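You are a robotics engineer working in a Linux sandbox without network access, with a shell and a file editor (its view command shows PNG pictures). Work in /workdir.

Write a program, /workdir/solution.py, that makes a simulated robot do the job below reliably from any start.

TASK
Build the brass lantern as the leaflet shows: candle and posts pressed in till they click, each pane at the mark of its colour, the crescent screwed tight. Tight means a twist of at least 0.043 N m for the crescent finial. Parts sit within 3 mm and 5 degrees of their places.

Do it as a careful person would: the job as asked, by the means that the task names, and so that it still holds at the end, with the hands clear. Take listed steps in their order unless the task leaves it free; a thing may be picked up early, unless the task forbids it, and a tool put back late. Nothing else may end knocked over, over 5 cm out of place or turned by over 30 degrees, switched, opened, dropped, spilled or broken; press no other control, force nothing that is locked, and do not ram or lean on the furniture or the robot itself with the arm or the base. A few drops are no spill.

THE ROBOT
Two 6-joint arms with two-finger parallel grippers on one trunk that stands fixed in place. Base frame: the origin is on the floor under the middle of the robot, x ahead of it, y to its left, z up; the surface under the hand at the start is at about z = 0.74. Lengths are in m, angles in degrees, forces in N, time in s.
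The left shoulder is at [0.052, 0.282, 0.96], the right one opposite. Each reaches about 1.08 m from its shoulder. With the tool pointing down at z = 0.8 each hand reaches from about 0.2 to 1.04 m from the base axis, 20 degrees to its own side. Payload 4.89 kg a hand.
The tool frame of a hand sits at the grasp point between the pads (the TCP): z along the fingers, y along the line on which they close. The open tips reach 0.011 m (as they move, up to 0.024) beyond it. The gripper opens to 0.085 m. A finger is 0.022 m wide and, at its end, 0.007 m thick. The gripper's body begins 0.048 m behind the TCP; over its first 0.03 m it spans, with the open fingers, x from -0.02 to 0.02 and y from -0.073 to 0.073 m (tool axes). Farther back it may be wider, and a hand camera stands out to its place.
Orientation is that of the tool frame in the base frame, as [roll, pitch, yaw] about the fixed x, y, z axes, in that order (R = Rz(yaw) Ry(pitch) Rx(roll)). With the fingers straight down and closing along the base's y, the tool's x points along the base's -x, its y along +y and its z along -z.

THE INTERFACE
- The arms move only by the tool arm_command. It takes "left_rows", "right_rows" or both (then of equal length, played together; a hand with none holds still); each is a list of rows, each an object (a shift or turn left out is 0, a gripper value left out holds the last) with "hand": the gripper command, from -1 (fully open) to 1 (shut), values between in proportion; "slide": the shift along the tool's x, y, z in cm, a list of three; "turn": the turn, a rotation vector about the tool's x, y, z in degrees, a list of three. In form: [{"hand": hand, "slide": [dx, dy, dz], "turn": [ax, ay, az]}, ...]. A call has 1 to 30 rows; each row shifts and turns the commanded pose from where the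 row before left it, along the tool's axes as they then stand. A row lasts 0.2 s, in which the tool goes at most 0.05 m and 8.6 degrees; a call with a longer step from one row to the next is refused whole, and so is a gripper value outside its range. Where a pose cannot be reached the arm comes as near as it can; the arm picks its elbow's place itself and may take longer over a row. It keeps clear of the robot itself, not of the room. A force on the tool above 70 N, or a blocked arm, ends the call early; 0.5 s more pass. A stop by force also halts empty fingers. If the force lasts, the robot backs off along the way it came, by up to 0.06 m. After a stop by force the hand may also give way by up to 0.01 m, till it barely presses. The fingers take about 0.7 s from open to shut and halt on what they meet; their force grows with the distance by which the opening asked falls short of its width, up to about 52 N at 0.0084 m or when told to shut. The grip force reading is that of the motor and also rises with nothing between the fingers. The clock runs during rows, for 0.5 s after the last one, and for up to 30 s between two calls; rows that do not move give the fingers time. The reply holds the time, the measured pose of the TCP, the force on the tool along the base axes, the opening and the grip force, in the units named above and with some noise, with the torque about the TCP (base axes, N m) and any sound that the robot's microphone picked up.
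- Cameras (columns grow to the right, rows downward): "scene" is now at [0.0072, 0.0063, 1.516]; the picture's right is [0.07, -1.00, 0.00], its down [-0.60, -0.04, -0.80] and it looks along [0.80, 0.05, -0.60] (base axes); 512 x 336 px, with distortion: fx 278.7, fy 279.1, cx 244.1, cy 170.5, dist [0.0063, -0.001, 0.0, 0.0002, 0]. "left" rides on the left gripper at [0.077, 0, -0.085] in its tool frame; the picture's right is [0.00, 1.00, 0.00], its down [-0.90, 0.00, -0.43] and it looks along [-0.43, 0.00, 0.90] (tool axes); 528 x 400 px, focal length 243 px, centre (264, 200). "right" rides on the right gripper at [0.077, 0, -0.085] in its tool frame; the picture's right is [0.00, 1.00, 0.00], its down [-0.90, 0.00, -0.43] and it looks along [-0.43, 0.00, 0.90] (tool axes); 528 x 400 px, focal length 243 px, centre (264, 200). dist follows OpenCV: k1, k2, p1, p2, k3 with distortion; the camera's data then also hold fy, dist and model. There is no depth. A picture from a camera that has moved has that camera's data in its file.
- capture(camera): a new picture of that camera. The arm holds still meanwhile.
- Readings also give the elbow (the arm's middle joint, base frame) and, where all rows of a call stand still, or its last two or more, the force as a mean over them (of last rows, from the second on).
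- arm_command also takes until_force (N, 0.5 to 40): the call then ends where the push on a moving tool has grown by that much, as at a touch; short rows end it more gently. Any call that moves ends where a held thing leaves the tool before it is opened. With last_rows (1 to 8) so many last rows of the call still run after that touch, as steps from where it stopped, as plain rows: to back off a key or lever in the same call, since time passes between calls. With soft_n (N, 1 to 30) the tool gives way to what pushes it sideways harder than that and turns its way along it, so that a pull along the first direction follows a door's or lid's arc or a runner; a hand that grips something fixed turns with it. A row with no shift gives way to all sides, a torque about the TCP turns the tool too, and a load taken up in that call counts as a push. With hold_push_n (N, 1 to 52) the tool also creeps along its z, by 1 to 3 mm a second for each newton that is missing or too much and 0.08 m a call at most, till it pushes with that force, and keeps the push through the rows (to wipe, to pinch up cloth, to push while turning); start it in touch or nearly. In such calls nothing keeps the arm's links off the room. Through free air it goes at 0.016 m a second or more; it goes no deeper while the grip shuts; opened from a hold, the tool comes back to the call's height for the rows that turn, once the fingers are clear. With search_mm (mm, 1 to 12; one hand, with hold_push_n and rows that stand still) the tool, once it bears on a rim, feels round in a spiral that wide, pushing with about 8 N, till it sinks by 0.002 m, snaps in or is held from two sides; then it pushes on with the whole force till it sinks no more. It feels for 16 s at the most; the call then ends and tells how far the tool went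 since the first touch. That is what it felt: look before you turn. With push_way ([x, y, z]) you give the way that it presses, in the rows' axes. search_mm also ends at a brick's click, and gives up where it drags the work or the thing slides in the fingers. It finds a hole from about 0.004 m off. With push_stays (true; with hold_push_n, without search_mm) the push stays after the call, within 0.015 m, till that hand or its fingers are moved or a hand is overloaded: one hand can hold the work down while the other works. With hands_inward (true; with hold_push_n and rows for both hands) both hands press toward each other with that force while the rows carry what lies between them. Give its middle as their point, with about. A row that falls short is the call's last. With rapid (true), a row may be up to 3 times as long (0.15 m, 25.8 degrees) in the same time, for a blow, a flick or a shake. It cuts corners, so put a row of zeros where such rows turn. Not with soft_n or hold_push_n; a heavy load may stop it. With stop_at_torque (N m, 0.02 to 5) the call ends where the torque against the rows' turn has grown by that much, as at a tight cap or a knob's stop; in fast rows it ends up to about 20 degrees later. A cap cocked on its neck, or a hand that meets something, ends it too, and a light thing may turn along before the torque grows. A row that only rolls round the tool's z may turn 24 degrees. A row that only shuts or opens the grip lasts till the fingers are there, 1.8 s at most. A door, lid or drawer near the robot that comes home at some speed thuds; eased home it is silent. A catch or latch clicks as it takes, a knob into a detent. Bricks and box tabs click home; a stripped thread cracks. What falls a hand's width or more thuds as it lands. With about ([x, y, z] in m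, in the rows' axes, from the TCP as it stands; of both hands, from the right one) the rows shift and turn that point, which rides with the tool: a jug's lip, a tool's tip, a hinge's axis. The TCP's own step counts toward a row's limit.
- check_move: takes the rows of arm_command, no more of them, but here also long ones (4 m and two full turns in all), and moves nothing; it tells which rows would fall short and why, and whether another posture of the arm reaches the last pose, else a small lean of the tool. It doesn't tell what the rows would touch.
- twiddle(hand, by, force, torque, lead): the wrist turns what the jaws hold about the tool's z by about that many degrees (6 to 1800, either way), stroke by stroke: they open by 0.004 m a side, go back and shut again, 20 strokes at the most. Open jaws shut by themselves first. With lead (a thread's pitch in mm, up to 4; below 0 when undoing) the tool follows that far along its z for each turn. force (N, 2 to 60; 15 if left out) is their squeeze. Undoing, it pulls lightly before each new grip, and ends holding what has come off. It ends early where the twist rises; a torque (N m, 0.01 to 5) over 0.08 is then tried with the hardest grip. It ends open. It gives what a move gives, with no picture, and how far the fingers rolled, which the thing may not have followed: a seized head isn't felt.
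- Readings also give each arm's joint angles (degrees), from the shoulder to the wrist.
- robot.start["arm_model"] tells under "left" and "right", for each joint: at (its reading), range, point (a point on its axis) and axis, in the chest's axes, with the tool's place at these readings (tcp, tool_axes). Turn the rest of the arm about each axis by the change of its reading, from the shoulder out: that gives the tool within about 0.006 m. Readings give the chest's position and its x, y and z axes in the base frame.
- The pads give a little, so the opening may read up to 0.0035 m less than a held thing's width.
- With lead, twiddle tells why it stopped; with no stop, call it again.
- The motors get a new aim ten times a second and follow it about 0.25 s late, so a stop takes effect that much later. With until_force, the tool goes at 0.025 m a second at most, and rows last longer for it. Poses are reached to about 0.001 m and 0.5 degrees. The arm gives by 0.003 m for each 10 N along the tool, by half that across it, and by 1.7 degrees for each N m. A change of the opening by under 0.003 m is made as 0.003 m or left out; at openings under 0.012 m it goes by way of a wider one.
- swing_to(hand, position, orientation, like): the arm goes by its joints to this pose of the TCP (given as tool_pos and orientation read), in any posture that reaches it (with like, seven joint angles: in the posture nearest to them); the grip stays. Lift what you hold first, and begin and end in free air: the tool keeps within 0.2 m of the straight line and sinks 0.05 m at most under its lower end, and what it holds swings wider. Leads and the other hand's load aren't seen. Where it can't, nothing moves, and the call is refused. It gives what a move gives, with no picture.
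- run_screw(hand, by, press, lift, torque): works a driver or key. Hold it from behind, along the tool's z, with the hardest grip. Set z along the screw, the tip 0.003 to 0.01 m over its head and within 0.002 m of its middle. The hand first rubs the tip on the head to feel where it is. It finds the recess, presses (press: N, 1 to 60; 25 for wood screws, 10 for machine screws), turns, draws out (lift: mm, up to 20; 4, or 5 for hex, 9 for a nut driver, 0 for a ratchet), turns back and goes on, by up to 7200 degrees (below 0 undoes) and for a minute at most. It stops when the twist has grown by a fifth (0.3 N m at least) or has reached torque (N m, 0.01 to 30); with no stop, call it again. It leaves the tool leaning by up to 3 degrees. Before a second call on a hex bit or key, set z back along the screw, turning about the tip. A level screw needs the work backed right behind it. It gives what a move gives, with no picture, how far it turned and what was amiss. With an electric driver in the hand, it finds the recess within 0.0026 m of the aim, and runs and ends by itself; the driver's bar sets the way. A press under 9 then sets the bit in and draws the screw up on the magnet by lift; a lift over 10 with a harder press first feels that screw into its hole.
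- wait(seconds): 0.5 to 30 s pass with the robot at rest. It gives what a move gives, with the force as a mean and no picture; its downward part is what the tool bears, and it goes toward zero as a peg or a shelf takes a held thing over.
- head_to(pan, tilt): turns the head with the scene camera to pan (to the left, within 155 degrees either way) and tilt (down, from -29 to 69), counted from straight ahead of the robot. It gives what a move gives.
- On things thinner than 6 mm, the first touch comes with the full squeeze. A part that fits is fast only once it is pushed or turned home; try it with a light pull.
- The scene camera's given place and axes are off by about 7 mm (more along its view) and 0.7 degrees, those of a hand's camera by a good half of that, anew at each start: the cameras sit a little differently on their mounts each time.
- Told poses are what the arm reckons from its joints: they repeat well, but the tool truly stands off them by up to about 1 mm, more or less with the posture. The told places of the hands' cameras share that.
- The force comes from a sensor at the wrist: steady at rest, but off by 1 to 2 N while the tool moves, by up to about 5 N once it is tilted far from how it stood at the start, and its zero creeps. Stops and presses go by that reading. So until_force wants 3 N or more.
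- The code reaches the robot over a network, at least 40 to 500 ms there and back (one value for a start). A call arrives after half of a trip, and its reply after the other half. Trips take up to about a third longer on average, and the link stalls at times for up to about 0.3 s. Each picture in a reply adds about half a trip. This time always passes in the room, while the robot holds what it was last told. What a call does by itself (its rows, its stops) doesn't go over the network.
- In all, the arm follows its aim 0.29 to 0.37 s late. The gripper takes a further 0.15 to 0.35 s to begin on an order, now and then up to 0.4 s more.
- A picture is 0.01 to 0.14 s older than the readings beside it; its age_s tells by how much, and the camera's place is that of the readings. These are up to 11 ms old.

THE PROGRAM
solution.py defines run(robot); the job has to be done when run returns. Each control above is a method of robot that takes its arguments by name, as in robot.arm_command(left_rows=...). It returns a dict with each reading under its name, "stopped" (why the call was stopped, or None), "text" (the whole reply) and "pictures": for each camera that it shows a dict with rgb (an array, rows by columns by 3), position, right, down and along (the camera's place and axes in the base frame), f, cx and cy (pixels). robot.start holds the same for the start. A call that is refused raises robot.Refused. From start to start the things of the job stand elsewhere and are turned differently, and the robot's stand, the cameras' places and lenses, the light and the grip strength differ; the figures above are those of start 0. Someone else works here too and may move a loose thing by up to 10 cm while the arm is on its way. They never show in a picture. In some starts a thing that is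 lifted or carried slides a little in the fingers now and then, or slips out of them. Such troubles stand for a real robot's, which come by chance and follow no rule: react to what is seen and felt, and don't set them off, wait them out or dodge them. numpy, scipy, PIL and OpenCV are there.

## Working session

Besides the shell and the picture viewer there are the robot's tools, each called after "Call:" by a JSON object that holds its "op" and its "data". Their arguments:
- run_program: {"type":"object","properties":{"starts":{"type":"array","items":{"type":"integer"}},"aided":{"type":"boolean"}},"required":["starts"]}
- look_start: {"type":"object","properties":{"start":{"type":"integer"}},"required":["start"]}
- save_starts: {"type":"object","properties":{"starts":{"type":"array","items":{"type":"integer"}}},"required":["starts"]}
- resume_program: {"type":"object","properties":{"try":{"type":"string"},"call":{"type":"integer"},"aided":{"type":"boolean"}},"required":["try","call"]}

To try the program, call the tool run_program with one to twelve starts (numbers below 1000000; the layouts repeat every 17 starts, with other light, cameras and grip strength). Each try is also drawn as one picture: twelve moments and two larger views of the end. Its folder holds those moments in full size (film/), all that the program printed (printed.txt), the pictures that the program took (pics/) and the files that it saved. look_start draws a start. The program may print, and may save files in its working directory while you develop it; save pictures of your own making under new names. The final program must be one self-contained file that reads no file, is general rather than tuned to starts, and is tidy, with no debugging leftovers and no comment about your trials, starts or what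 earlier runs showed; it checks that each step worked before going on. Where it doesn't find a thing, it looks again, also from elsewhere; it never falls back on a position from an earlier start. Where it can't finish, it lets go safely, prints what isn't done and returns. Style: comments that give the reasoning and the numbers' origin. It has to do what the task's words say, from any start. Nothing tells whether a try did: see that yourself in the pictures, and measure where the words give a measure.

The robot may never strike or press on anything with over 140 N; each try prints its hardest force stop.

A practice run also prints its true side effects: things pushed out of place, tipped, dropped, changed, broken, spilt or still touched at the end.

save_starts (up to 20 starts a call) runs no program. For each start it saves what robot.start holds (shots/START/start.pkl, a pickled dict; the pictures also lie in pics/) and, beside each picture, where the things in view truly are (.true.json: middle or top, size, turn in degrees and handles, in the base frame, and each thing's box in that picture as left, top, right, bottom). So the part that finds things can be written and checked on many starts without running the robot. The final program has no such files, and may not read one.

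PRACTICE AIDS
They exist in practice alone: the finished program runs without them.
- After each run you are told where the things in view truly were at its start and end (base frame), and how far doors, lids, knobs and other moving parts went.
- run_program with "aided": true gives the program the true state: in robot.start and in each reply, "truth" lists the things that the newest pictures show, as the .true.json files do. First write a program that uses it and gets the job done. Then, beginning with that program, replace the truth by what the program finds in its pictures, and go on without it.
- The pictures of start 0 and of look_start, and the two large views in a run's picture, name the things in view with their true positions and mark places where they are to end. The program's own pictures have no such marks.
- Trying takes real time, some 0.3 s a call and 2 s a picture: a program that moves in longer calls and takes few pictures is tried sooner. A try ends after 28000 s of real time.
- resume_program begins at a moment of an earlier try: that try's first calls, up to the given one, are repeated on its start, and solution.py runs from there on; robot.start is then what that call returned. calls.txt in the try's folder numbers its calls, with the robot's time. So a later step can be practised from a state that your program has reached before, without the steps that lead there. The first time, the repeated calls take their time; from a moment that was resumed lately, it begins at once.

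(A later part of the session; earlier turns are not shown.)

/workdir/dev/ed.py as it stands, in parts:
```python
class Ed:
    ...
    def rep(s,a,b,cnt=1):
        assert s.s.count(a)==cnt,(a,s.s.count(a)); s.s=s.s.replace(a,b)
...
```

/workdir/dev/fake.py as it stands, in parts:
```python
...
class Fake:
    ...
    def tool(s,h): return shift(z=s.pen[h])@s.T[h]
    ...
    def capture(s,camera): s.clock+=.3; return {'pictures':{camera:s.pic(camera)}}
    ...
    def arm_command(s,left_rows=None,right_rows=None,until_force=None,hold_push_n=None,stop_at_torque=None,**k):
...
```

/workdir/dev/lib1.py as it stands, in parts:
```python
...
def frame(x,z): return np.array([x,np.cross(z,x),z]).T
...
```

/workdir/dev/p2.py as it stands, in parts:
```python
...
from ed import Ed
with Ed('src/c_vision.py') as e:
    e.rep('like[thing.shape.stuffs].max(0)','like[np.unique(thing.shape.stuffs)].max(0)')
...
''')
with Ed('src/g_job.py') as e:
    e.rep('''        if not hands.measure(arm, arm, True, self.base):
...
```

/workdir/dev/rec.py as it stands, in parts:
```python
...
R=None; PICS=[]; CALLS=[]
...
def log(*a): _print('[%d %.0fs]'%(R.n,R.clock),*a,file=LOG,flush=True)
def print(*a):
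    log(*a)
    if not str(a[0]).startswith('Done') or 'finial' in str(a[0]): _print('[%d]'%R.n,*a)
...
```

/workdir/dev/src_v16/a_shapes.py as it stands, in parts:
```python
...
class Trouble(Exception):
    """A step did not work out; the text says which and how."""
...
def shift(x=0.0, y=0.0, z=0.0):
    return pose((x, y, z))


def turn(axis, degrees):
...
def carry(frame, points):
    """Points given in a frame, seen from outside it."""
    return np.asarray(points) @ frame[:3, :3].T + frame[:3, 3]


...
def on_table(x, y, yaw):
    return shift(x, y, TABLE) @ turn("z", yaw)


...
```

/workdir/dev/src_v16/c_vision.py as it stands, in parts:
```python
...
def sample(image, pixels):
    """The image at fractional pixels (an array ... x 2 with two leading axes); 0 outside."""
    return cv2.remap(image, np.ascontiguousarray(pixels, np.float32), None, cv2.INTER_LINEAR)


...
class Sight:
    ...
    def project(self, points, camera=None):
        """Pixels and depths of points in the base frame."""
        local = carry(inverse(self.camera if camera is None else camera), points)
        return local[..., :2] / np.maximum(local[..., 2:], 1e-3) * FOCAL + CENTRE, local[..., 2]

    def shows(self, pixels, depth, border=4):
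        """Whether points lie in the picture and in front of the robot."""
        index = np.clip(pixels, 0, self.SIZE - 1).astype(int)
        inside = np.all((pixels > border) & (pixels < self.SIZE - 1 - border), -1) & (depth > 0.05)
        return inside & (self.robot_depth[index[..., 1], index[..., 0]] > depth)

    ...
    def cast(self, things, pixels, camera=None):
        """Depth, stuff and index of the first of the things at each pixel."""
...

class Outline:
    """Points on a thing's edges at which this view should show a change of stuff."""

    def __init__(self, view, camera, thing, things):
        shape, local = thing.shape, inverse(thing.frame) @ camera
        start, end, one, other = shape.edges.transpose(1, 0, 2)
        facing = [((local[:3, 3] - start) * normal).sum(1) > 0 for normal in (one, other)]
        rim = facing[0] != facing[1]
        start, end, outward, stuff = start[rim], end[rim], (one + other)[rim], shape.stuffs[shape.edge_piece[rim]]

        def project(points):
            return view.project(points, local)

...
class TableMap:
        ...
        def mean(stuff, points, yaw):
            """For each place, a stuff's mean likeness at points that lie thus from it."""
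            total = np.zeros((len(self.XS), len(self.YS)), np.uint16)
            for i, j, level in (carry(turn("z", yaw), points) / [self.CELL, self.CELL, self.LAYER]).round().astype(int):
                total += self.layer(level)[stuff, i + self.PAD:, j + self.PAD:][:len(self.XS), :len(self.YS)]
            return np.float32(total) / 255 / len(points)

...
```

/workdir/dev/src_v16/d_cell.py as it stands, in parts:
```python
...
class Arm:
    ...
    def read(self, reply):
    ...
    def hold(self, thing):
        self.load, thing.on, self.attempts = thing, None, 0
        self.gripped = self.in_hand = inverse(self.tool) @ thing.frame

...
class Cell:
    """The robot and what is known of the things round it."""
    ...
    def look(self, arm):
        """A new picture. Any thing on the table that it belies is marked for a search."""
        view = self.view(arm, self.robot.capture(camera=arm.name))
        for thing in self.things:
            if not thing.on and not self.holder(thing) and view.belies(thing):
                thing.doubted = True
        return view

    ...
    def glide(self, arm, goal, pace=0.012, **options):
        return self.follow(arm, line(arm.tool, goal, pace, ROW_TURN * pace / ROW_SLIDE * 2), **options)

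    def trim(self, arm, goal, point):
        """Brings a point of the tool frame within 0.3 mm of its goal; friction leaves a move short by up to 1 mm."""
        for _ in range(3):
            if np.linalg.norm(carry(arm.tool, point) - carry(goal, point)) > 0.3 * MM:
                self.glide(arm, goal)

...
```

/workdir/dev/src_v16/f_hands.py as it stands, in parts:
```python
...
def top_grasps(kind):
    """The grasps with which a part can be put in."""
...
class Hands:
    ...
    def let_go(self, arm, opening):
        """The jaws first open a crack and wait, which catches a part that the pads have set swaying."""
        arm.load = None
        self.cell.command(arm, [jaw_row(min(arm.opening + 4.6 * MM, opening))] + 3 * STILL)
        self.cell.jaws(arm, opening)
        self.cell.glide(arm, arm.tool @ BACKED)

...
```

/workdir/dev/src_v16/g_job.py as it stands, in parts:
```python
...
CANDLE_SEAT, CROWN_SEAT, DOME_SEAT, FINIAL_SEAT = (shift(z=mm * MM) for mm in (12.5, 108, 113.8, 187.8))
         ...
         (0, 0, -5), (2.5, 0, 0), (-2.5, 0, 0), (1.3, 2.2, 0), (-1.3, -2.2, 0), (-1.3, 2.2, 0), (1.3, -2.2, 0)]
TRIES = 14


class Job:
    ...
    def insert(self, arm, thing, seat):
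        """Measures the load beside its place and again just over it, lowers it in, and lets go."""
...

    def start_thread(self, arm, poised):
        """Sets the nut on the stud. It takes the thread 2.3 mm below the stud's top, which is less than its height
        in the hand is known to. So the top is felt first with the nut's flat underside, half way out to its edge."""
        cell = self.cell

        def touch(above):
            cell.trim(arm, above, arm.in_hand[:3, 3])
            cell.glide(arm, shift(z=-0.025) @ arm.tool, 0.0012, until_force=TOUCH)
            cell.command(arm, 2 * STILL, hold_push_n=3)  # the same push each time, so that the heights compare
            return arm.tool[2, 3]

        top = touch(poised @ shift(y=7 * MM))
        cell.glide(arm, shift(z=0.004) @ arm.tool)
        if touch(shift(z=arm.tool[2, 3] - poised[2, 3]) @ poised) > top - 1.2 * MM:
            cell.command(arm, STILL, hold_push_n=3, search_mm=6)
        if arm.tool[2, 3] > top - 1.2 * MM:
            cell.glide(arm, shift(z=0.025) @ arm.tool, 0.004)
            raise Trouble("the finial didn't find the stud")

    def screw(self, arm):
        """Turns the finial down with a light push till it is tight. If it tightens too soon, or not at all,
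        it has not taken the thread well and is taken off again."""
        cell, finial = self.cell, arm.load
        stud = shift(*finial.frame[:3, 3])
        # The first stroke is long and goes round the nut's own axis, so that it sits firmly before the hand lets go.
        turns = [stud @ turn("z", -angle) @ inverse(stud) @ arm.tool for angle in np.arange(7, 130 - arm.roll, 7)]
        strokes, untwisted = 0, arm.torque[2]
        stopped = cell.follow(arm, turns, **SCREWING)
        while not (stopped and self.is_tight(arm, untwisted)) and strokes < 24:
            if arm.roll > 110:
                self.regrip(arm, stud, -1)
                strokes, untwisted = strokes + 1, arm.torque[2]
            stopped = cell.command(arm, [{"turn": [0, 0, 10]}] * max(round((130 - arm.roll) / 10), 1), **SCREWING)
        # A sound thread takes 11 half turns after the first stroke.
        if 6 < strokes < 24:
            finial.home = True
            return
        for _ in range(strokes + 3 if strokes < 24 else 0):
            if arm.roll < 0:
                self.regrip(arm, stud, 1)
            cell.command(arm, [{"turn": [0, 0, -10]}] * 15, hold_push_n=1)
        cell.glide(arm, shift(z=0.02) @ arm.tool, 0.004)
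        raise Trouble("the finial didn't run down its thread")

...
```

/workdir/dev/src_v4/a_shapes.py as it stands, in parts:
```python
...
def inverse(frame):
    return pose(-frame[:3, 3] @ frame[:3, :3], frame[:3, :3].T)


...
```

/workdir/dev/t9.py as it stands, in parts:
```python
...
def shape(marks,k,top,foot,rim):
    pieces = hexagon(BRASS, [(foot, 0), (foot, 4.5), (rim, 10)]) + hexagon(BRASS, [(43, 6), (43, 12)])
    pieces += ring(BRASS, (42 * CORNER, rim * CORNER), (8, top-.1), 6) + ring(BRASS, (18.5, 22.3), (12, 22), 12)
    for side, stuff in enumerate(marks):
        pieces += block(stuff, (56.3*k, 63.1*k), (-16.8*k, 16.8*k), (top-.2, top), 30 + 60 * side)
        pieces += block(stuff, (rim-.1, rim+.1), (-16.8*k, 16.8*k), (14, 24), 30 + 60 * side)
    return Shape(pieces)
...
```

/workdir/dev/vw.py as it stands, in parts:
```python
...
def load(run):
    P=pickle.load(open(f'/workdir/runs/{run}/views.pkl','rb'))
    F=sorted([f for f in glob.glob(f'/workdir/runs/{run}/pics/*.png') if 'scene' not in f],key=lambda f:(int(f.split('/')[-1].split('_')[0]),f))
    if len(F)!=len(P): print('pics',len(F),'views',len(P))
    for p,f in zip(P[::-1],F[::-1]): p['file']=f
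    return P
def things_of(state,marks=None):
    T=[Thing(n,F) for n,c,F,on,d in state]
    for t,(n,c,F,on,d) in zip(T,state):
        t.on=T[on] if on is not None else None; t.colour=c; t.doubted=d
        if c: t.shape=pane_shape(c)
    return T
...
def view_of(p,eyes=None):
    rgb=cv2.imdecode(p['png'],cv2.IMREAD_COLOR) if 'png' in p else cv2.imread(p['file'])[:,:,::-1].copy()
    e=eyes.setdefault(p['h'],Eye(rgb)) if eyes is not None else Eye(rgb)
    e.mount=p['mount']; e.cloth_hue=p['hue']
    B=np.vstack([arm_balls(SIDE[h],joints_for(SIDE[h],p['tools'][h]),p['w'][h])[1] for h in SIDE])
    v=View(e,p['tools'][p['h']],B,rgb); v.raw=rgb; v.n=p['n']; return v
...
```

Call:
{"op": "resume_program", "data": {"try": "054_start256", "call": 613, "aided": true}}

```text
start 256: the program ran to its end; ended at 1324 s after 7 calls; force stops 0; side effects: ln finial is still touched; picture: runs/056_start256/film.png
truly, at the start (base frame, m): lantern base middle [0.861, 0.011, 0.754], turned -97.0 degrees; red pane middle [0.763, -0.146, 0.798], turned -90.0 degrees; green pane middle [0.827, -0.276, 0.798], turned -90.0 degrees; blue pane middle [0.763, -0.211, 0.798], turned -90.0 degrees; red pane middle [0.827, -0.211, 0.798], turned -90.0 degrees; green pane middle [0.763, -0.276, 0.798], turned -90.0 degrees; blue pane middle [0.827, -0.146, 0.798], turned -90.0 degrees; lantern crown middle [0.993, 0.222, 0.747], turned 84.0 degrees; lantern dome middle [1.027, -0.056, 0.781], turned 164.0 degrees; battery candle middle [0.778, 0.146, 0.758], turned -27.0 degrees; lantern post middle [0.816, 0.349, 0.806], turned -97.0 degrees; lantern post middle [0.809, 0.295, 0.806], turned -97.0 degrees; lantern post middle [0.802, 0.24, 0.806], turned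 -97.0 degrees; lantern post middle [0.871, 0.342, 0.806], turned -97.0 degrees; lantern post middle [0.864, 0.288, 0.806], turned -97.0 degrees; lantern post middle [0.858, 0.233, 0.806], turned -97.0 degrees
truly, at the end (base frame, m): lantern base middle [0.722, 0.018, 0.754], turned -97.0 degrees; red pane middle [0.703, 0.064, 0.802], turned -157.0 degrees; green pane middle [0.672, 0.024, 0.802], turned -97.0 degrees; blue pane middle [0.692, -0.022, 0.802], turned -37.0 degrees; lantern crown middle [0.722, 0.017, 0.855], turned 83.0 degrees; lantern dome middle [0.722, 0.016, 0.896], turned -158.0 degrees; lantern post middle [0.768, -0.018, 0.811], turned -97.0 degrees; lantern post middle [0.668, -0.005, 0.811], turned -99.0 degrees; lantern post middle [0.714, -0.04, 0.811], turned -99.0 degrees; lantern post middle [0.729, 0.075, 0.811], turned -128.0 degrees; lantern post middle [0.776, 0.04, 0.811], turned -127.0 degrees; lantern post middle [0.676, 0.053, 0.811], turned -97.0 degrees; crescent finial middle [0.725, 0.017, 0.963], turned -5.0 degrees; grooved block middle [0.795, -0.211, 0.753], turned -90.0 degrees; drilled block middle [0.837, 0.291, 0.752], turned -97.0 degrees
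orce: [0.3, -0.04, 2.75]
right_ft_torque: [-0.01, 0.05, 0.02]
right_width: 0.006
right_finger_force: 48.2
right_joint angles: [23.6, 44.4, 0.0, 51.8, 95.3, 89.8, -152.5]
right_elbow: [0.33, -0.2939, 1.264]
right joints allow a turn about the tool's z of: [320.0, -20.0]
chest position: [-0.0, 0.0001, 0.9601]
chest axes: [[1.0, 0.0, 0.0001], [0.0, 1.0, 0.0], [-0.0001, 0.0, 1.0]]
head pan, tilt: [-1.3, 43.1]
start {'clock': 1317.7, 'right_tool_pos': [0.7236, 0.0174, 0.9781], 'right_orientation': [179.8, 0.8, -3.9], 'right_ft_force': [0.1, -0.2, 4.2], 'right_ft_torque': [-0.01, 0.05, 0.02], 'right_width': 0.006, 'stopped': None}
    [('lantern base', [0.722, 0.018, 0.754], 0), ('lantern dome', [0.722, 0.016, 0.896], 0), ('crescent finial', [0.725, 0.017, 0.961], 1)]
pic {'stopped': None}
    [('lantern base', [0.722, 0.018, 0.754], 0), ('lantern dome', [0.722, 0.016, 0.896], 0), ('crescent finial', [0.725, 0.017, 0.961], 1)]
up {'clock': 1319.8, 'right_tool_pos': [0.7236, 0.0174, 0.9781], 'right_orientation': [179.8, 0.9, -3.9], 'right_ft_force': [0.2, 0.2, -0.2], 'right_ft_torque': [-0.02, 0.03, 0.02], 'right_width': 0.006, 'stopped': None}
    [('lantern base', [0.722, 0.018, 0.754], 0), ('lantern dome', [0.722, 0.016, 0.896], 0), ('crescent finial', [0.725, 0.017, 0.961], 1)]
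pic {'stopped': None}
    [('lantern base', [0.722, 0.018, 0.754], 0), ('lantern dome', [0.722, 0.016, 0.896], 0), ('crescent finial', [0.725, 0.017, 0.961], 1)]
up {'clock': 1321.8, 'right_tool_pos': [0.724, 0.0174, 0.9793], 'right_orientation': [179.8, 0.9, -3.9], 'right_ft_force': [0.5, 0.0, -0.9], 'right_ft_torque': [0.01, 0.1, 0.02], 'right_width': 0.006, 'stopped': None}
    [('lantern base', [0.722, 0.018, 0.754], 0), ('lantern dome', [0.722, 0.016, 0.896], 0), ('crescent finial', [0.725, 0.017, 0.962], 1)]
pic {'stopped': None}
    [('lantern base', [0.722, 0.018, 0.754], 0), ('lantern dome', [0.722, 0.016, 0.896], 0), ('crescent finial', [0.725, 0.017, 0.962], 1)]
up {'clock': 1323.8, 'right_tool_pos': [0.7237, 0.0175, 0.9809], 'right_orientation': [179.8, 0.9, -3.9], 'right_ft_force': [0.2, -0.1, -1.5], 'right_ft_torque': [0.03, 0.05, 0.0], 'right_width': 0.006, 'stopped': None}
    [('lantern base', [0.722, 0.018, 0.754], 0), ('lantern dome', [0.722, 0.016, 0.896], 0), ('crescent finial', [0.725, 0.017, 0.963], 1)]
pic {'stopped': None}
    [('lantern base', [0.722, 0.018, 0.754], 0), ('lantern dome', [0.722, 0.016, 0.896], 0), ('crescent finial', [0.725, 0.017, 0.963], 1)]
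```

```bash
cd /workdir; cat > solution.py <<'E'
def show(r, tag):
    print(tag, {k: r[k] for k in ('clock', 'right_tool_pos', 'right_orientation', 'right_ft_force', 'right_ft_torque', 'right_width', 'stopped') if k in r})
    print('   ', [(t['name'], t['centre'], t['tilt']) for t in r.get('truth', []) if any(w in t['name'] for w in ('finial', 'dome', 'base', 'crown'))])
def run(robot):
    print([l for l in robot.start['text'].split('\n') if not l.startswith(('left', 'right', 'chest', 'head'))])
    show(robot.start, 'start')
    show(robot.capture(camera='right'), 'pic')
    show(robot.arm_command(right_rows=[{}] * 6, hold_push_n=3), 'hold')
    show(robot.capture(camera='right'), 'pic')
E
```

```text
(no output)
```

Call:
{"op": "resume_program", "data": {"try": "054_start256", "call": 614, "aided": true}}

```text
start 256: the program ran to its end; ended at 1338 s after 3 calls; force stops 0; side effects: ln finial is still touched; picture: runs/057_start256/film.png
truly, at the start (base frame, m): lantern base middle [0.861, 0.011, 0.754], turned -97.0 degrees; red pane middle [0.763, -0.146, 0.798], turned -90.0 degrees; green pane middle [0.827, -0.276, 0.798], turned -90.0 degrees; blue pane middle [0.763, -0.211, 0.798], turned -90.0 degrees; red pane middle [0.827, -0.211, 0.798], turned -90.0 degrees; green pane middle [0.763, -0.276, 0.798], turned -90.0 degrees; blue pane middle [0.827, -0.146, 0.798], turned -90.0 degrees; lantern crown middle [0.993, 0.222, 0.747], turned 84.0 degrees; lantern dome middle [1.027, -0.056, 0.781], turned 164.0 degrees; battery candle middle [0.778, 0.146, 0.758], turned -27.0 degrees; lantern post middle [0.816, 0.349, 0.806], turned -97.0 degrees; lantern post middle [0.809, 0.295, 0.806], turned -97.0 degrees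; lantern post middle [0.802, 0.24, 0.806], turned -97.0 degrees; lantern post middle [0.871, 0.342, 0.806], turned -97.0 degrees; lantern post middle [0.864, 0.288, 0.806], turned -97.0 degrees; lantern post middle [0.858, 0.233, 0.806], turned -97.0 degrees
truly, at the end (base frame, m): lantern base middle [0.722, 0.018, 0.754], turned -97.0 degrees; red pane middle [0.703, 0.064, 0.802], turned -157.0 degrees; green pane middle [0.672, 0.024, 0.802], turned -97.0 degrees; blue pane middle [0.692, -0.022, 0.802], turned -37.0 degrees; lantern crown middle [0.722, 0.016, 0.855], turned 83.0 degrees; lantern dome middle [0.722, 0.015, 0.897], turned -157.0 degrees; lantern post middle [0.768, -0.018, 0.811], turned -97.0 degrees; lantern post middle [0.668, -0.005, 0.811], turned -99.0 degrees; lantern post middle [0.714, -0.04, 0.811], turned -99.0 degrees; lantern post middle [0.73, 0.075, 0.811], turned -128.0 degrees; lantern post middle [0.776, 0.04, 0.811], turned -127.0 degrees; lantern post middle [0.676, 0.053, 0.811], turned -97.0 degrees; crescent finial middle [0.723, 0.013, 0.959], turned -5.0 degrees; grooved block middle [0.795, -0.211, 0.753], turned -90.0 degrees; drilled block middle [0.837, 0.291, 0.752], turned -97.0 degrees
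['clock: 1334.8', 'the right tool went since the first touch: [-0.002, -0.0046, -0.0014]']
start {'clock': 1334.8, 'right_tool_pos': [0.7216, 0.0128, 0.9768], 'right_orientation': [-179.8, 0.5, -4.4], 'right_ft_force': [-0.5, 2.8, 2.1], 'right_ft_torque': [0.04, -0.12, 0.0], 'right_width': 0.006, 'stopped': None}
    [('lantern base', [0.722, 0.018, 0.754], 0), ('lantern crown', [0.722, 0.016, 0.855], 0), ('lantern dome', [0.722, 0.015, 0.897], 2), ('crescent finial', [0.723, 0.013, 0.959], 2)]
pic {'stopped': None}
    [('lantern base', [0.722, 0.018, 0.754], 0), ('lantern crown', [0.722, 0.016, 0.855], 0), ('lantern dome', [0.722, 0.015, 0.897], 2), ('crescent finial', [0.723, 0.013, 0.959], 2)]
hold {'clock': 1337.2, 'right_tool_pos': [0.7215, 0.0127, 0.9767], 'right_orientation': [-179.8, 0.6, -4.4], 'right_ft_force': [-0.3, 3.2, 2.5], 'right_ft_torque': [0.06, -0.03, 0.0], 'right_width': 0.006, 'stopped': None}
    [('lantern base', [0.722, 0.018, 0.754], 0), ('lantern crown', [0.722, 0.016, 0.855], 0), ('lantern dome', [0.722, 0.015, 0.897], 2), ('crescent finial', [0.723, 0.013, 0.959], 2)]
pic {'stopped': None}
    [('lantern base', [0.722, 0.018, 0.754], 0), ('lantern crown', [0.722, 0.016, 0.855], 0), ('lantern dome', [0.722, 0.015, 0.897], 2), ('crescent finial', [0.723, 0.013, 0.959], 2)]
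```

Call:
{"op": "resume_program", "data": {"try": "054_start250", "call": 648, "aided": true}}

```text
start 250: the program ran to its end; ended at 1603 s after 3 calls; force stops 0; side effects: ln finial is still touched; picture: runs/058_start250/film.png
truly, at the start (base frame, m): lantern base middle [0.885, -0.02, 0.754], turned -90.0 degrees; red pane middle [0.846, -0.174, 0.798], turned -109.0 degrees; green pane middle [0.865, -0.318, 0.798], turned -109.0 degrees; blue pane middle [0.825, -0.236, 0.798], turned -109.0 degrees; red pane middle [0.886, -0.256, 0.798], turned -109.0 degrees; green pane middle [0.804, -0.297, 0.798], turned -109.0 degrees; blue pane middle [0.907, -0.195, 0.798], turned -109.0 degrees; lantern crown middle [1.013, 0.113, 0.747], turned -93.0 degrees; lantern dome middle [1.027, -0.194, 0.781], turned 3.0 degrees; battery candle middle [0.756, 0.118, 0.758], turned -16.0 degrees; lantern post middle [0.907, 0.364, 0.806], turned -100.0 degrees; lantern post middle [0.898, 0.31, 0.806], turned -100.0 degrees; lantern post middle [0.888, 0.256, 0.806], turned -100.0 degrees; lantern post middle [0.962, 0.354, 0.806], turned -100.0 degrees; lantern post middle [0.953, 0.3, 0.806], turned -100.0 degrees; lantern post middle [0.943, 0.246, 0.806], turned -100.0 degrees
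truly, at the end (base frame, m): lantern base middle [0.722, -0.045, 0.754], turned -90.0 degrees; red pane middle [0.697, -0.001, 0.802], turned -150.0 degrees; blue pane middle [0.747, -0.002, 0.802], turned -30.0 degrees; red pane middle [0.747, -0.088, 0.802], turned -150.0 degrees; green pane middle [0.672, -0.045, 0.802], turned -90.0 degrees; blue pane middle [0.697, -0.088, 0.802], turned 150.0 degrees; lantern crown middle [0.722, -0.044, 0.855], turned -90.0 degrees; lantern dome middle [0.722, -0.044, 0.896], turned 29.0 degrees; battery candle middle [0.722, -0.045, 0.784], turned 89.0 degrees; lantern post middle [0.772, -0.074, 0.811], turned -98.0 degrees; lantern post middle [0.671, -0.074, 0.811], turned -89.0 degrees; lantern post middle [0.721, -0.103, 0.811], turned -90.0 degrees; lantern post middle [0.722, 0.013, 0.811], turned -119.0 degrees; lantern post middle [0.772, -0.016, 0.811], turned -121.0 degrees; lantern post middle [0.672, -0.016, 0.811], turned -119.0 degrees; crescent finial middle [0.721, -0.044, 0.961], turned -30.0 degrees
['clock: 1598.6']
start {'clock': 1598.6, 'right_tool_pos': [0.7197, -0.0429, 0.9816], 'right_orientation': [-179.5, -6.0, -30.3], 'right_ft_force': [0.4, 0.8, 3.8], 'right_ft_torque': [-0.12, 0.09, 0.0], 'right_width': 0.004, 'stopped': None}
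    [('lantern base', [0.722, -0.045, 0.754], 0), ('lantern crown', [0.722, -0.044, 0.855], 0), ('lantern dome', [0.722, -0.044, 0.896], 0)]
pic {'stopped': None}
    [('lantern base', [0.722, -0.045, 0.754], 0), ('lantern crown', [0.722, -0.044, 0.855], 0), ('lantern dome', [0.722, -0.044, 0.896], 0), ('crescent finial', [0.722, -0.044, 0.961], 6)]
hold {'clock': 1601.9, 'right_tool_pos': [0.7194, -0.0428, 0.9811], 'right_orientation': [-179.6, -5.9, -30.3], 'right_ft_force': [-0.6, 1.2, 2.7], 'right_ft_torque': [-0.15, 0.08, 0.0], 'right_width': 0.004, 'stopped': None}
    [('lantern base', [0.722, -0.045, 0.754], 0), ('lantern crown', [0.722, -0.044, 0.855], 0), ('lantern dome', [0.722, -0.044, 0.896], 0), ('crescent finial', [0.721, -0.044, 0.961], 6)]
pic {'stopped': None}
    [('lantern base', [0.722, -0.045, 0.754], 0), ('lantern crown', [0.722, -0.044, 0.855], 0), ('lantern dome', [0.722, -0.044, 0.896], 0), ('crescent finial', [0.721, -0.044, 0.961], 6)]
```

Call:
{"op": "resume_program", "data": {"try": "054_start250", "call": 649, "aided": true}}

```text
start 250: the program ran to its end; ended at 1620 s after 3 calls; force stops 0; side effects: ln finial is still touched; picture: runs/059_start250/film.png
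truly, at the start (base frame, m): lantern base middle [0.885, -0.02, 0.754], turned -90.0 degrees; red pane middle [0.846, -0.174, 0.798], turned -109.0 degrees; green pane middle [0.865, -0.318, 0.798], turned -109.0 degrees; blue pane middle [0.825, -0.236, 0.798], turned -109.0 degrees; red pane middle [0.886, -0.256, 0.798], turned -109.0 degrees; green pane middle [0.804, -0.297, 0.798], turned -109.0 degrees; blue pane middle [0.907, -0.195, 0.798], turned -109.0 degrees; lantern crown middle [1.013, 0.113, 0.747], turned -93.0 degrees; lantern dome middle [1.027, -0.194, 0.781], turned 3.0 degrees; battery candle middle [0.756, 0.118, 0.758], turned -16.0 degrees; lantern post middle [0.907, 0.364, 0.806], turned -100.0 degrees; lantern post middle [0.898, 0.31, 0.806], turned -100.0 degrees; lantern post middle [0.888, 0.256, 0.806], turned -100.0 degrees; lantern post middle [0.962, 0.354, 0.806], turned -100.0 degrees; lantern post middle [0.953, 0.3, 0.806], turned -100.0 degrees; lantern post middle [0.943, 0.246, 0.806], turned -100.0 degrees
truly, at the end (base frame, m): lantern base middle [0.722, -0.045, 0.754], turned -90.0 degrees; red pane middle [0.697, -0.001, 0.802], turned -150.0 degrees; blue pane middle [0.747, -0.002, 0.802], turned -30.0 degrees; green pane middle [0.672, -0.045, 0.802], turned -90.0 degrees; blue pane middle [0.697, -0.088, 0.802], turned 150.0 degrees; lantern crown middle [0.722, -0.046, 0.855], turned -90.0 degrees; lantern dome middle [0.72, -0.048, 0.897], turned 30.0 degrees; lantern post middle [0.772, -0.074, 0.811], turned -98.0 degrees; lantern post middle [0.671, -0.074, 0.811], turned -89.0 degrees; lantern post middle [0.721, -0.103, 0.811], turned -90.0 degrees; lantern post middle [0.722, 0.013, 0.811],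 turned -119.0 degrees; lantern post middle [0.772, -0.016, 0.811], turned -121.0 degrees; lantern post middle [0.672, -0.016, 0.811], turned -119.0 degrees; crescent finial middle [0.718, -0.049, 0.96], turned -30.0 degrees; grooved block middle [0.855, -0.246, 0.753], turned -109.0 degrees
['clock: 1616.0', 'the right tool went since the first touch: [-0.0034, -0.0052, -0.0011]']
start {'clock': 1616.0, 'right_tool_pos': [0.7164, -0.0481, 0.9805], 'right_orientation': [-179.0, -5.9, -30.0], 'right_ft_force': [4.3, 3.8, 3.6], 'right_ft_torque': [0.02, 0.07, 0.0], 'right_width': 0.004, 'stopped': None}
    [('lantern base', [0.722, -0.045, 0.754], 0), ('lantern crown', [0.722, -0.046, 0.855], 0), ('lantern dome', [0.72, -0.048, 0.897], 2), ('crescent finial', [0.718, -0.048, 0.96], 2)]
pic {'stopped': None}
    [('lantern base', [0.722, -0.045, 0.754], 0), ('lantern crown', [0.722, -0.046, 0.855], 0), ('lantern dome', [0.72, -0.048, 0.897], 2), ('crescent finial', [0.718, -0.049, 0.96], 2)]
hold {'clock': 1619.1, 'right_tool_pos': [0.7163, -0.0482, 0.9805], 'right_orientation': [-179.1, -5.8, -30.0], 'right_ft_force': [3.9, 3.7, 3.2], 'right_ft_torque': [0.05, 0.08, 0.0], 'right_width': 0.004, 'stopped': None}
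    [('lantern base', [0.722, -0.045, 0.754], 0), ('lantern crown', [0.722, -0.046, 0.855], 0), ('lantern dome', [0.72, -0.048, 0.897], 2), ('crescent finial', [0.718, -0.049, 0.96], 2)]
pic {'stopped': None}
    [('lantern base', [0.722, -0.045, 0.754], 0), ('lantern crown', [0.722, -0.046, 0.855], 0), ('lantern dome', [0.72, -0.048, 0.897], 2), ('crescent finial', [0.718, -0.049, 0.96], 2)]
```

```bash
cd /workdir; cat > /tmp/e1.py <<'E'
import sys; sys.path.insert(0,'dev')
from ed import Ed
src=open('src/g_job.py').read()
a=src.index('    def start_thread('); b=src.index('    def screw(')
with Ed('src/g_job.py') as e:
    e.rep(src[a:b],'''    def start_thread(self, arm, poised):
        """Sets the nut on the stud. It takes the thread 2.3 mm below the stud's top, which is less than its height
        in the hand is known to. So the top is felt first with the nut's flat underside, half way out to its edge.
        A nut that has taken the thread holds the dome, so after what feels like a miss the camera has to agree."""
        cell = self.cell

        def touch(above):
            cell.trim(arm, above, arm.in_hand[:3, 3])
            cell.glide(arm, shift(z=-0.025) @ arm.tool, 0.0012, until_force=TOUCH)
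            cell.command(arm, 2 * STILL, hold_push_n=3)  # the same push each time, so that the heights compare
            return arm.tool[2, 3]

        def clear_of_stud(tool):
            return shift(z=top + 5 * MM - tool[2, 3]) @ tool  # a dome lifted by this is still in its 7.5 mm seat

        top = touch(poised @ shift(y=7 * MM))
        cell.glide(arm, clear_of_stud(arm.tool))
        for x, y in STUD_FEELS if top > poised[2, 3] - 0.02 else ():
            if 1.2 * MM < top - touch(clear_of_stud(poised @ shift(x * MM, y * MM))) < 4.5 * MM:  # deeper is beside it
                return
            before = cell.look(arm)
            cell.glide(arm, clear_of_stud(arm.tool))
            if came_along(self.finder.loose["dome"], before, cell.look(arm), cell.things):
                touch(arm.tool)
                return
        cell.glide(arm, shift(z=0.012) @ poised, 0.004)
        raise Trouble("the finial didn't find the stud")

''')
    e.rep('''TRIES = 14
''','''# The same for the stud, in the tool's frame (mm). The nut is known worst along the pads, where it can swing.
STUD_FEELS = [(0, 0), (2.2, 0), (-2.2, 0), (1.1, 1.9), (-1.1, 1.9), (-1.1, -1.9), (1.1, -1.9), (4.4, 0), (-4.4, 0),
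              (3.3, 1.9), (3.3, -1.9), (-3.3, -1.9), (-3.3, 1.9)]
TRIES = 14
''')
with Ed('src/c_vision.py') as e:
    e.rep('''class Outline:
''','''def came_along(thing, before, after, things):
    """Whether a thing has moved with the camera between two views: then it has kept its place in the picture."""
    points = carry(thing.frame, thing.shape.skin)
    pixels, depth = before.project(points)
    seen = before.shows(pixels, depth) & (before.cast(things, pixels)[0] > depth - 3 * MM)
    first, kept, left = (np.float32(sample(view.rgb, where[None, seen]))
                         for view, where in ((before, pixels), (after, pixels), (after, after.project(points)[0])))
    return abs(kept - first).mean() < abs(left - first).mean()


class Outline:
''')
E
python /tmp/e1.py; cat > dev/goon_stud.py <<'E'
# ---- dev only: resumes with the finial in the right hand just over the stud
OFF=(0,0); TILT=0; FALSE_MISS=False; SCREW=False
_ca=came_along
def came_along(thing,before,after,things):
    points=carry(thing.frame,thing.shape.skin); pixels,depth=before.project(points)
    seen=before.shows(pixels,depth)&(before.cast(things,pixels)[0]>depth-3*MM)
    first,kept,left=(np.float32(sample(v.rgb,w[None,seen])) for v,w in ((before,pixels),(after,pixels),(after,after.project(points)[0])))
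    print('  along? n',seen.sum(),'kept %.1f left %.1f rise %.1f'%(abs(kept-first).mean(),abs(left-first).mean(),1e3*(after.tool-before.tool)[2,3]),tr())
    return _ca(thing,before,after,things)
def tr(): return [(t['name'][-6:],t['centre'],t['tilt']) for t in R.truth if any(w in t['name'] for w in ('finial','dome'))]
_cmd=Cell.command
def command(self,arm,rows,**o):
    r=_cmd(self,arm,rows,**o)
    if o.get('hold_push_n')==3:
        print('  touch',(arm.tool[:3,3]*1e3).round(1),arm.force)
        if FALSE_MISS and not hasattr(self,'faked'): self.faked=True; arm.tool=shift(z=-2.5*MM)@arm.tool
    return r
Cell.command=command
_init=Job.__init__
def init(self,robot):
    robot.start=dict(robot.start,pictures={h:robot.capture(camera=h)['pictures'][h] for h in ('left','right')}); _init(self,robot)
def go_on(job):
    c=job.cell; f=job.finder; T={t['name']:t for t in R.truth}; b=T['lantern base']; arm=c.arms[1]
    job.base.frame=on_table(*b['centre'][:2],b['yaw']); dome,fin,crown=(f.loose[n] for n in('dome','finial','crown'))
    dome.frame,crown.frame=job.base.frame@DOME_SEAT,job.base.frame@CROWN_SEAT; dome.on=crown.on=job.base
    c.things=[job.base,crown,dome,fin]; c.floor=TABLE
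    for t in c.things: t.doubted=False
    fin.frame=arm.tool@inverse(top_grasps(fin.kind)[0].tool); arm.hold(fin)
    c.glide(arm,shift(z=.008)@arm.tool)
    nut=shift(*fin.frame[:3,3]); poised=nut@turn('y',TILT)@inverse(nut)@arm.tool@shift(OFF[0]*MM,(OFF[1]-7)*MM)
    print('poised',poised[:3,3]*1e3)
    job.start_thread(arm,poised); c.look(arm); print('threaded',tr())
    if SCREW:
        job.screw(arm); fin.on=job.base; job.hands.let_go(arm,.024); c.look(arm); print('screwed',tr())
    arm.load=None
Job.__init__=init; Job.build=lambda self:go_on(self); Job.stand_clear=lambda self:None
E
cat dev/build.py; sed -n 70,100p dev/rec.py; python dev/build.py dev/rec.py dev/goon_stud.py; tail -5 solution.py
```

```text
import glob,os,sys
D=os.path.dirname(os.path.dirname(os.path.abspath(__file__)))
def source(): return ''.join(open(f).read() for f in sorted(glob.glob(D+'/'+os.environ.get('SRC','src')+'/*.py')))
def load():
    import types,linecache
    if 'sol' not in sys.modules:
        s=source(); m=sys.modules['sol']=types.ModuleType('sol'); linecache.cache['<sol>']=(len(s),None,s.splitlines(True),'<sol>'); exec(compile(s,'<sol>','exec'),m.__dict__)
    return sys.modules['sol']
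if __name__=='__main__':
    s=source()
    for f in sys.argv[1:]: s+='\n\n'+open(f).read()
    open(D+'/solution.py','w').write(s); compile(s,'solution.py','exec')
    if step==STOP_AFTER: raise SystemExit
Job.done=done
_run=run
def run(robot):
    global R; R=Rec(robot)
    try: _run(R)
    except SystemExit: pass
    except Exception: print(traceback.format_exc())
    pickle.dump(PICS,open('views.pkl','wb')); pickle.dump(CALLS,open('calls.pkl','wb'))
    job.start_thread(arm,poised); c.look(arm); print('threaded',tr())
    if SCREW:
        job.screw(arm); fin.on=job.base; job.hands.let_go(arm,.024); c.look(arm); print('screwed',tr())
    arm.load=None
Job.__init__=init; Job.build=lambda self:go_on(self); Job.stand_clear=lambda self:None
```

Call:
{"op": "resume_program", "data": {"try": "054_start256", "call": 607, "aided": true}}

```text
start 256: the program ran to its end; ended at 1325 s after 12 calls; force stops 0; side effects: ln finial is still touched; picture: runs/060_start256/film.png
truly, at the start (base frame, m): lantern base middle [0.861, 0.011, 0.754], turned -97.0 degrees; red pane middle [0.763, -0.146, 0.798], turned -90.0 degrees; green pane middle [0.827, -0.276, 0.798], turned -90.0 degrees; blue pane middle [0.763, -0.211, 0.798], turned -90.0 degrees; red pane middle [0.827, -0.211, 0.798], turned -90.0 degrees; green pane middle [0.763, -0.276, 0.798], turned -90.0 degrees; blue pane middle [0.827, -0.146, 0.798], turned -90.0 degrees; lantern crown middle [0.993, 0.222, 0.747], turned 84.0 degrees; lantern dome middle [1.027, -0.056, 0.781], turned 164.0 degrees; battery candle middle [0.778, 0.146, 0.758], turned -27.0 degrees; lantern post middle [0.816, 0.349, 0.806], turned -97.0 degrees; lantern post middle [0.809, 0.295, 0.806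], turned -97.0 degrees; lantern post middle [0.802, 0.24, 0.806], turned -97.0 degrees; lantern post middle [0.871, 0.342, 0.806], turned -97.0 degrees; lantern post middle [0.864, 0.288, 0.806], turned -97.0 degrees; lantern post middle [0.858, 0.233, 0.806], turned -97.0 degrees
truly, at the end (base frame, m): lantern base middle [0.722, 0.018, 0.754], turned -97.0 degrees; red pane middle [0.703, 0.064, 0.802], turned -157.0 degrees; blue pane middle [0.753, 0.059, 0.802], turned -37.0 degrees; green pane middle [0.672, 0.024, 0.802], turned -97.0 degrees; blue pane middle [0.692, -0.022, 0.802], turned -37.0 degrees; lantern crown middle [0.722, 0.017, 0.855], turned 83.0 degrees; lantern dome middle [0.723, 0.017, 0.896], turned -157.0 degrees; lantern post middle [0.768, -0.018, 0.811], turned -97.0 degrees; lantern post middle [0.668, -0.005, 0.811], turned -99.0 degrees; lantern post middle [0.714, -0.04, 0.811], turned -99.0 degrees; lantern post middle [0.73, 0.075, 0.811], turned -128.0 degrees; lantern post middle [0.776, 0.04, 0.811], turned -127.0 degrees; lantern post middle [0.676, 0.053, 0.811], turned -97.0 degrees; crescent finial middle [0.724, 0.017, 0.958], turned -4.0 degrees; grooved block middle [0.795, -0.211, 0.753], turned -90.0 degrees; drilled block middle [0.837, 0.291, 0.752], turned -97.0 degrees
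[3] poised [723.   17.  984.8]
[5]   touch [722.4  10.1 978.3] [0.3 0.2 3.5]
[11]   touch [722.5  17.4 976. ] [-2.1 -0.2  3.5]
[12] threaded [('n dome', [0.723, 0.017, 0.896], 0), ('finial', [0.724, 0.017, 0.958], 0)]
```

```bash
cd /workdir; cat > /tmp/t.py <<'E'
STUD_FEELS=[(-7.5,0),(-6,0),(-1.5,4),(-1.5,-4),(4,0),(2.5,0),(-5,0),(-1.5,3),(-1.5,-3),(1.5,0),(-4.5,0),(-1.5,2.5),(-1.5,-2.5),(1,0),(-4,0),(-1.5,2),(-1.5,-2),(0,0),(-1.5,0)]
_go_on=go_on
def go_on(job):
    _go_on(job); c=job.cell; arm=c.arms[1]
    for up in (3,4,5,6.2):
        b=c.look(arm); c.glide(arm,shift(z=up*MM)@arm.tool); print(came_along(job.finder.loose['dome'],b,c.look(arm),c.things))
        c.glide(arm,shift(z=-.025)@arm.tool,.0012,until_force=TOUCH); c.command(arm,2*STILL,hold_push_n=3)
E
python dev/build.py dev/rec.py dev/goon_stud.py /tmp/t.py
```

```text
(no output)
```

Call:
{"op": "resume_program", "data": {"try": "054_start256", "call": 607, "aided": true}}

```text
start 256: the program ran to its end; ended at 1478 s after 140 calls; force stops 0; side effects: ln finial is still touched; picture: runs/061_start256/film.png
truly, at the start (base frame, m): lantern base middle [0.861, 0.011, 0.754], turned -97.0 degrees; red pane middle [0.763, -0.146, 0.798], turned -90.0 degrees; green pane middle [0.827, -0.276, 0.798], turned -90.0 degrees; blue pane middle [0.763, -0.211, 0.798], turned -90.0 degrees; red pane middle [0.827, -0.211, 0.798], turned -90.0 degrees; green pane middle [0.763, -0.276, 0.798], turned -90.0 degrees; blue pane middle [0.827, -0.146, 0.798], turned -90.0 degrees; lantern crown middle [0.993, 0.222, 0.747], turned 84.0 degrees; lantern dome middle [1.027, -0.056, 0.781], turned 164.0 degrees; battery candle middle [0.778, 0.146, 0.758], turned -27.0 degrees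; lantern post middle [0.816, 0.349, 0.806], turned -97.0 degrees; lantern post middle [0.809, 0.295, 0.806], turned -97.0 degrees; lantern post middle [0.802, 0.24, 0.806], turned -97.0 degrees; lantern post middle [0.871, 0.342, 0.806], turned -97.0 degrees; lantern post middle [0.864, 0.288, 0.806], turned -97.0 degrees; lantern post middle [0.858, 0.233, 0.806], turned -97.0 degrees
truly, at the end (base frame, m): lantern base middle [0.722, 0.018, 0.754], turned -97.0 degrees; red pane middle [0.703, 0.064, 0.802], turned -157.0 degrees; blue pane middle [0.753, 0.059, 0.802], turned -37.0 degrees; green pane middle [0.672, 0.024, 0.802], turned -97.0 degrees; blue pane middle [0.692, -0.022, 0.802], turned -37.0 degrees; lantern crown middle [0.721, 0.017, 0.855], turned 82.0 degrees; lantern dome middle [0.72, 0.018, 0.896], turned -158.0 degrees; lantern post middle [0.768, -0.018, 0.811], turned -97.0 degrees; lantern post middle [0.668, -0.005, 0.811], turned -99.0 degrees; lantern post middle [0.714, -0.04, 0.811], turned -99.0 degrees; lantern post middle [0.729, 0.075, 0.811], turned -128.0 degrees; lantern post middle [0.776, 0.04, 0.811], turned -127.0 degrees; lantern post middle [0.676, 0.053, 0.811], turned -97.0 degrees; crescent finial middle [0.72, 0.018, 0.958], turned -3.0 degrees; grooved block middle [0.795, -0.211, 0.753], turned -90.0 degrees; drilled block middle [0.837, 0.291, 0.752], turned -97.0 degrees
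16, 0.896], 0), ('finial', [0.728, 0.016, 0.965], 1)]
[49]   touch [725.1  17.6 978.1] [ 0.5 -0.1  3. ]
[52]   along? n 1085 kept 8.0 left 3.3 rise 4.0 [('n dome', [0.722, 0.016, 0.896], 0), ('finial', [0.727, 0.017, 0.965], 1)]
[57]   touch [717.6  16.7 978.2] [-0.1  0.3  3.1]
[60]   along? n 1082 kept 8.8 left 5.7 rise 4.0 [('n dome', [0.722, 0.016, 0.896], 0), ('finial', [0.719, 0.017, 0.965], 1)]
[63]   touch [721.2  14.  978.2] [0.6 0.6 3.2]
[66]   along? n 1058 kept 9.5 left 7.2 rise 4.0 [('n dome', [0.722, 0.016, 0.896], 0), ('finial', [0.723, 0.014, 0.965], 1)]
[71]   touch [721.3  19.8 978.2] [ 0.2 -0.2  2.7]
[74]   along? n 1090 kept 8.3 left 5.0 rise 3.5 [('n dome', [0.722, 0.016, 0.896], 0), ('finial', [0.723, 0.02, 0.964], 1)]
[79]   touch [724.3  16.7 978.1] [-0.2  0.4  4. ]
[82]   along? n 1063 kept 8.8 left 4.6 rise 3.5 [('n dome', [0.722, 0.016, 0.896], 0), ('finial', [0.726, 0.017, 0.964], 1)]
[87]   touch [718.5  18.1 978.4] [0.5 0.4 3. ]
[90]   along? n 1074 kept 8.2 left 5.0 rise 3.3 [('n dome', [0.722, 0.016, 0.896], 0), ('finial', [0.72, 0.018, 0.964], 1)]
[95]   touch [721.3  14.2 978.3] [0.2 0.1 3.4]
[98]   along? n 1058 kept 9.2 left 6.6 rise 3.9 [('n dome', [0.722, 0.016, 0.896], 0), ('finial', [0.723, 0.014, 0.965], 1)]
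[103]   touch [721.9  20.  978.3] [0.3 0.5 2.8]
[106]   along? n 1085 kept 18.3 left 16.1 rise 3.6 [('n dome', [0.722, 0.016, 0.896], 0), ('finial', [0.724, 0.02, 0.964], 1)]
[111]   touch [724.   16.5 978.1] [0.7 0.6 2.5]
[114]   along? n 1069 kept 8.3 left 3.4 rise 4.0 [('n dome', [0.722, 0.016, 0.896], 0), ('finial', [0.726, 0.016, 0.965], 1)]
[119]   touch [719.   17.6 975.8] [-0.1  0.   2.6]
[120] threaded [('n dome', [0.721, 0.017, 0.896], 0), ('finial', [0.721, 0.017, 0.958], 0)]
[123]   along? n 1058 kept 8.5 left 8.2 rise 0.2 [('n dome', [0.721, 0.017, 0.896], 0), ('finial', [0.721, 0.017, 0.958], 0)]
[123] False
[125]   touch [719.   17.7 975.8] [0.3 0.5 3.1]
[128]   along? n 1057 kept 4.7 left 5.3 rise 2.0 [('n dome', [0.721, 0.017, 0.898], 0), ('finial', [0.721, 0.017, 0.96], 0)]
[128] True
[130]   touch [719.2  17.6 975.5] [1.  1.  2.5]
[133]   along? n 1059 kept 5.2 left 7.8 rise 2.5 [('n dome', [0.721, 0.017, 0.898], 0), ('finial', [0.721, 0.018, 0.96], 0)]
[133] True
[135]   touch [719.2  18.  975.6] [-0.3  0.1  3.2]
[138]   along? n 1065 kept 4.3 left 8.8 rise 3.8 [('n dome', [0.721, 0.018, 0.9], 0), ('finial', [0.721, 0.018, 0.962], 0)]
[138] True
[140]   touch [718.9  17.8 975.6] [0.6 0.5 2.3]
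```

```bash
cd /workdir/dev; cat > alongtest.py <<'E'
from vw import *
import sys
for run in sys.argv[1:]:
    P=[p for p in load(run) if p['load']]
    for a,b in zip(P,P[1:]):
        if b['n']-a['n'] not in (2,3,4,5) or b['tools']['right'][2,3]-a['tools']['right'][2,3]<.0001: continue
        before,after=view_of(a),view_of(b); T=things_of(a['state']); thing=[t for t in T if t.name=='dome'][0]
        points=carry(thing.frame,thing.shape.skin); pixels,depth=before.project(points)
        seen=before.shows(pixels,depth)&(before.cast(T,pixels)[0]>depth-3*MM); out=[]
        for sig in (0,2,4):
            def grain(v):
                g=np.log(v.rgb.mean(-1)+8).astype(np.float32); return g-cv2.GaussianBlur(g,(0,0),sig) if sig else g
            first,kept,left=(sample(grain(v),w[None,seen])[0] for v,w in ((before,pixels),(after,pixels),(after,after.project(points)[0])))
            out.append('%.2f %.2f'%(np.corrcoef(first,kept)[0,1],np.corrcoef(first,left)[0,1]))
        z=[t['centre'][2] for t in b['truth'] if 'dome' in t['name']]
        print(b['n'],'rise %.1f'%(1e3*(after.tool-before.tool)[2,3]),z,' | '.join(out))
E
python alongtest.py 061_start256
```

```text
pics 39 views 37
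14 rise 4.7 [0.896] 0.93 0.99 | 0.40 0.90 | 0.59 0.93
22 rise 3.9 [0.896] 0.93 0.98 | 0.40 0.87 | 0.61 0.91
30 rise 3.6 [0.896] 0.94 0.98 | 0.44 0.86 | 0.63 0.91
38 rise 4.8 [0.896] 0.95 0.99 | 0.45 0.86 | 0.62 0.90
44 rise 4.0 [0.896] 0.94 0.99 | 0.36 0.89 | 0.56 0.93
52 rise 4.0 [0.896] 0.94 0.99 | 0.39 0.91 | 0.58 0.93
60 rise 4.0 [0.896] 0.94 0.99 | 0.44 0.90 | 0.63 0.93
66 rise 4.0 [0.896] 0.94 0.99 | 0.48 0.89 | 0.65 0.93
74 rise 3.5 [0.896] 0.96 0.99 | 0.49 0.91 | 0.67 0.94
82 rise 3.5 [0.896] 0.94 0.99 | 0.48 0.89 | 0.64 0.92
90 rise 3.3 [0.896] 0.94 0.98 | 0.41 0.83 | 0.62 0.89
98 rise 3.9 [0.896] 0.94 0.99 | 0.54 0.91 | 0.68 0.94
106 rise 3.6 [0.896] 0.94 0.98 | 0.40 0.79 | 0.60 0.87
114 rise 4.0 [0.896] 0.94 0.99 | 0.40 0.90 | 0.61 0.93
```

```bash
cd /workdir/dev; sed -i "s/P=\[p for p in load(run) if p\['load'\]\]/P=[p for p in load(run) if p['n']>3]/" alongtest.py; python alongtest.py 061_start256 | tail -6
```

```text
106 rise 3.6 [0.896] 0.94 0.98 | 0.40 0.79 | 0.60 0.87
114 rise 4.0 [0.896] 0.94 0.99 | 0.40 0.90 | 0.61 0.93
123 rise 0.2 [0.896] 1.00 1.00 | 0.99 0.97 | 0.99 0.98
128 rise 2.0 [0.898] 1.00 0.99 | 0.98 0.83 | 0.98 0.90
133 rise 2.5 [0.898] 1.00 0.98 | 0.98 0.68 | 0.98 0.82
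138 rise 3.8 [0.9] 0.99 0.96 | 0.97 0.48 | 0.96 0.69
```

```bash
cd /workdir; cat > /tmp/e2.py <<'E'
import sys; sys.path.insert(0,'dev')
from ed import Ed
src=open('src/c_vision.py').read()
a=src.index('def came_along('); b=src.index('class Outline:')
with Ed('src/c_vision.py') as e:
    e.rep(src[a:b],'''def came_along(thing, before, after, things):
    """Whether a thing has moved with the camera between two views: then its fine detail has kept its place in the
    picture. Only the detail is compared, as the exposure and the gleams on the brass change."""
    def detail(view, pixels):
        light = np.log(np.float32(view.rgb).mean(-1) + 8)
        return sample(light - cv2.GaussianBlur(light, (0, 0), 2), pixels[None])[0]

    points = carry(thing.frame, thing.shape.skin)
    pixels, depth = before.project(points)
    points = points[before.shows(pixels, depth) & (before.cast(things, pixels)[0] > depth - 3 * MM)]
    then, now = before.project(points)[0], after.project(points)[0]
    _, if_carried, if_left = np.corrcoef([detail(before, then), detail(after, then), detail(after, now)])[0]
    return if_carried > if_left


''')
with Ed('src/g_job.py') as e:
    e.rep('''            cell.glide(arm, clear_of_stud(arm.tool))
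            if came''','''            cell.trim(arm, clear_of_stud(arm.tool), arm.in_hand[:3, 3])
            if came''')
src=open('dev/goon_stud.py').read()
a=src.index('    points=carry'); b=src.index('def tr()')
open('dev/goon_stud.py','w').write(src[:a]+'''    r=_ca(thing,before,after,things); log('  along?',r,'rise %.1f'%(1e3*(after.tool-before.tool)[2,3]),tr()); _print('along',r); return r
'''+src[b:])
E
python /tmp/e2.py; echo "OFF=(0.5,0); TILT=0; FALSE_MISS=True; SCREW=True" > /tmp/t.py; python dev/build.py dev/rec.py dev/goon_stud.py /tmp/t.py
```

```text
(no output)
```

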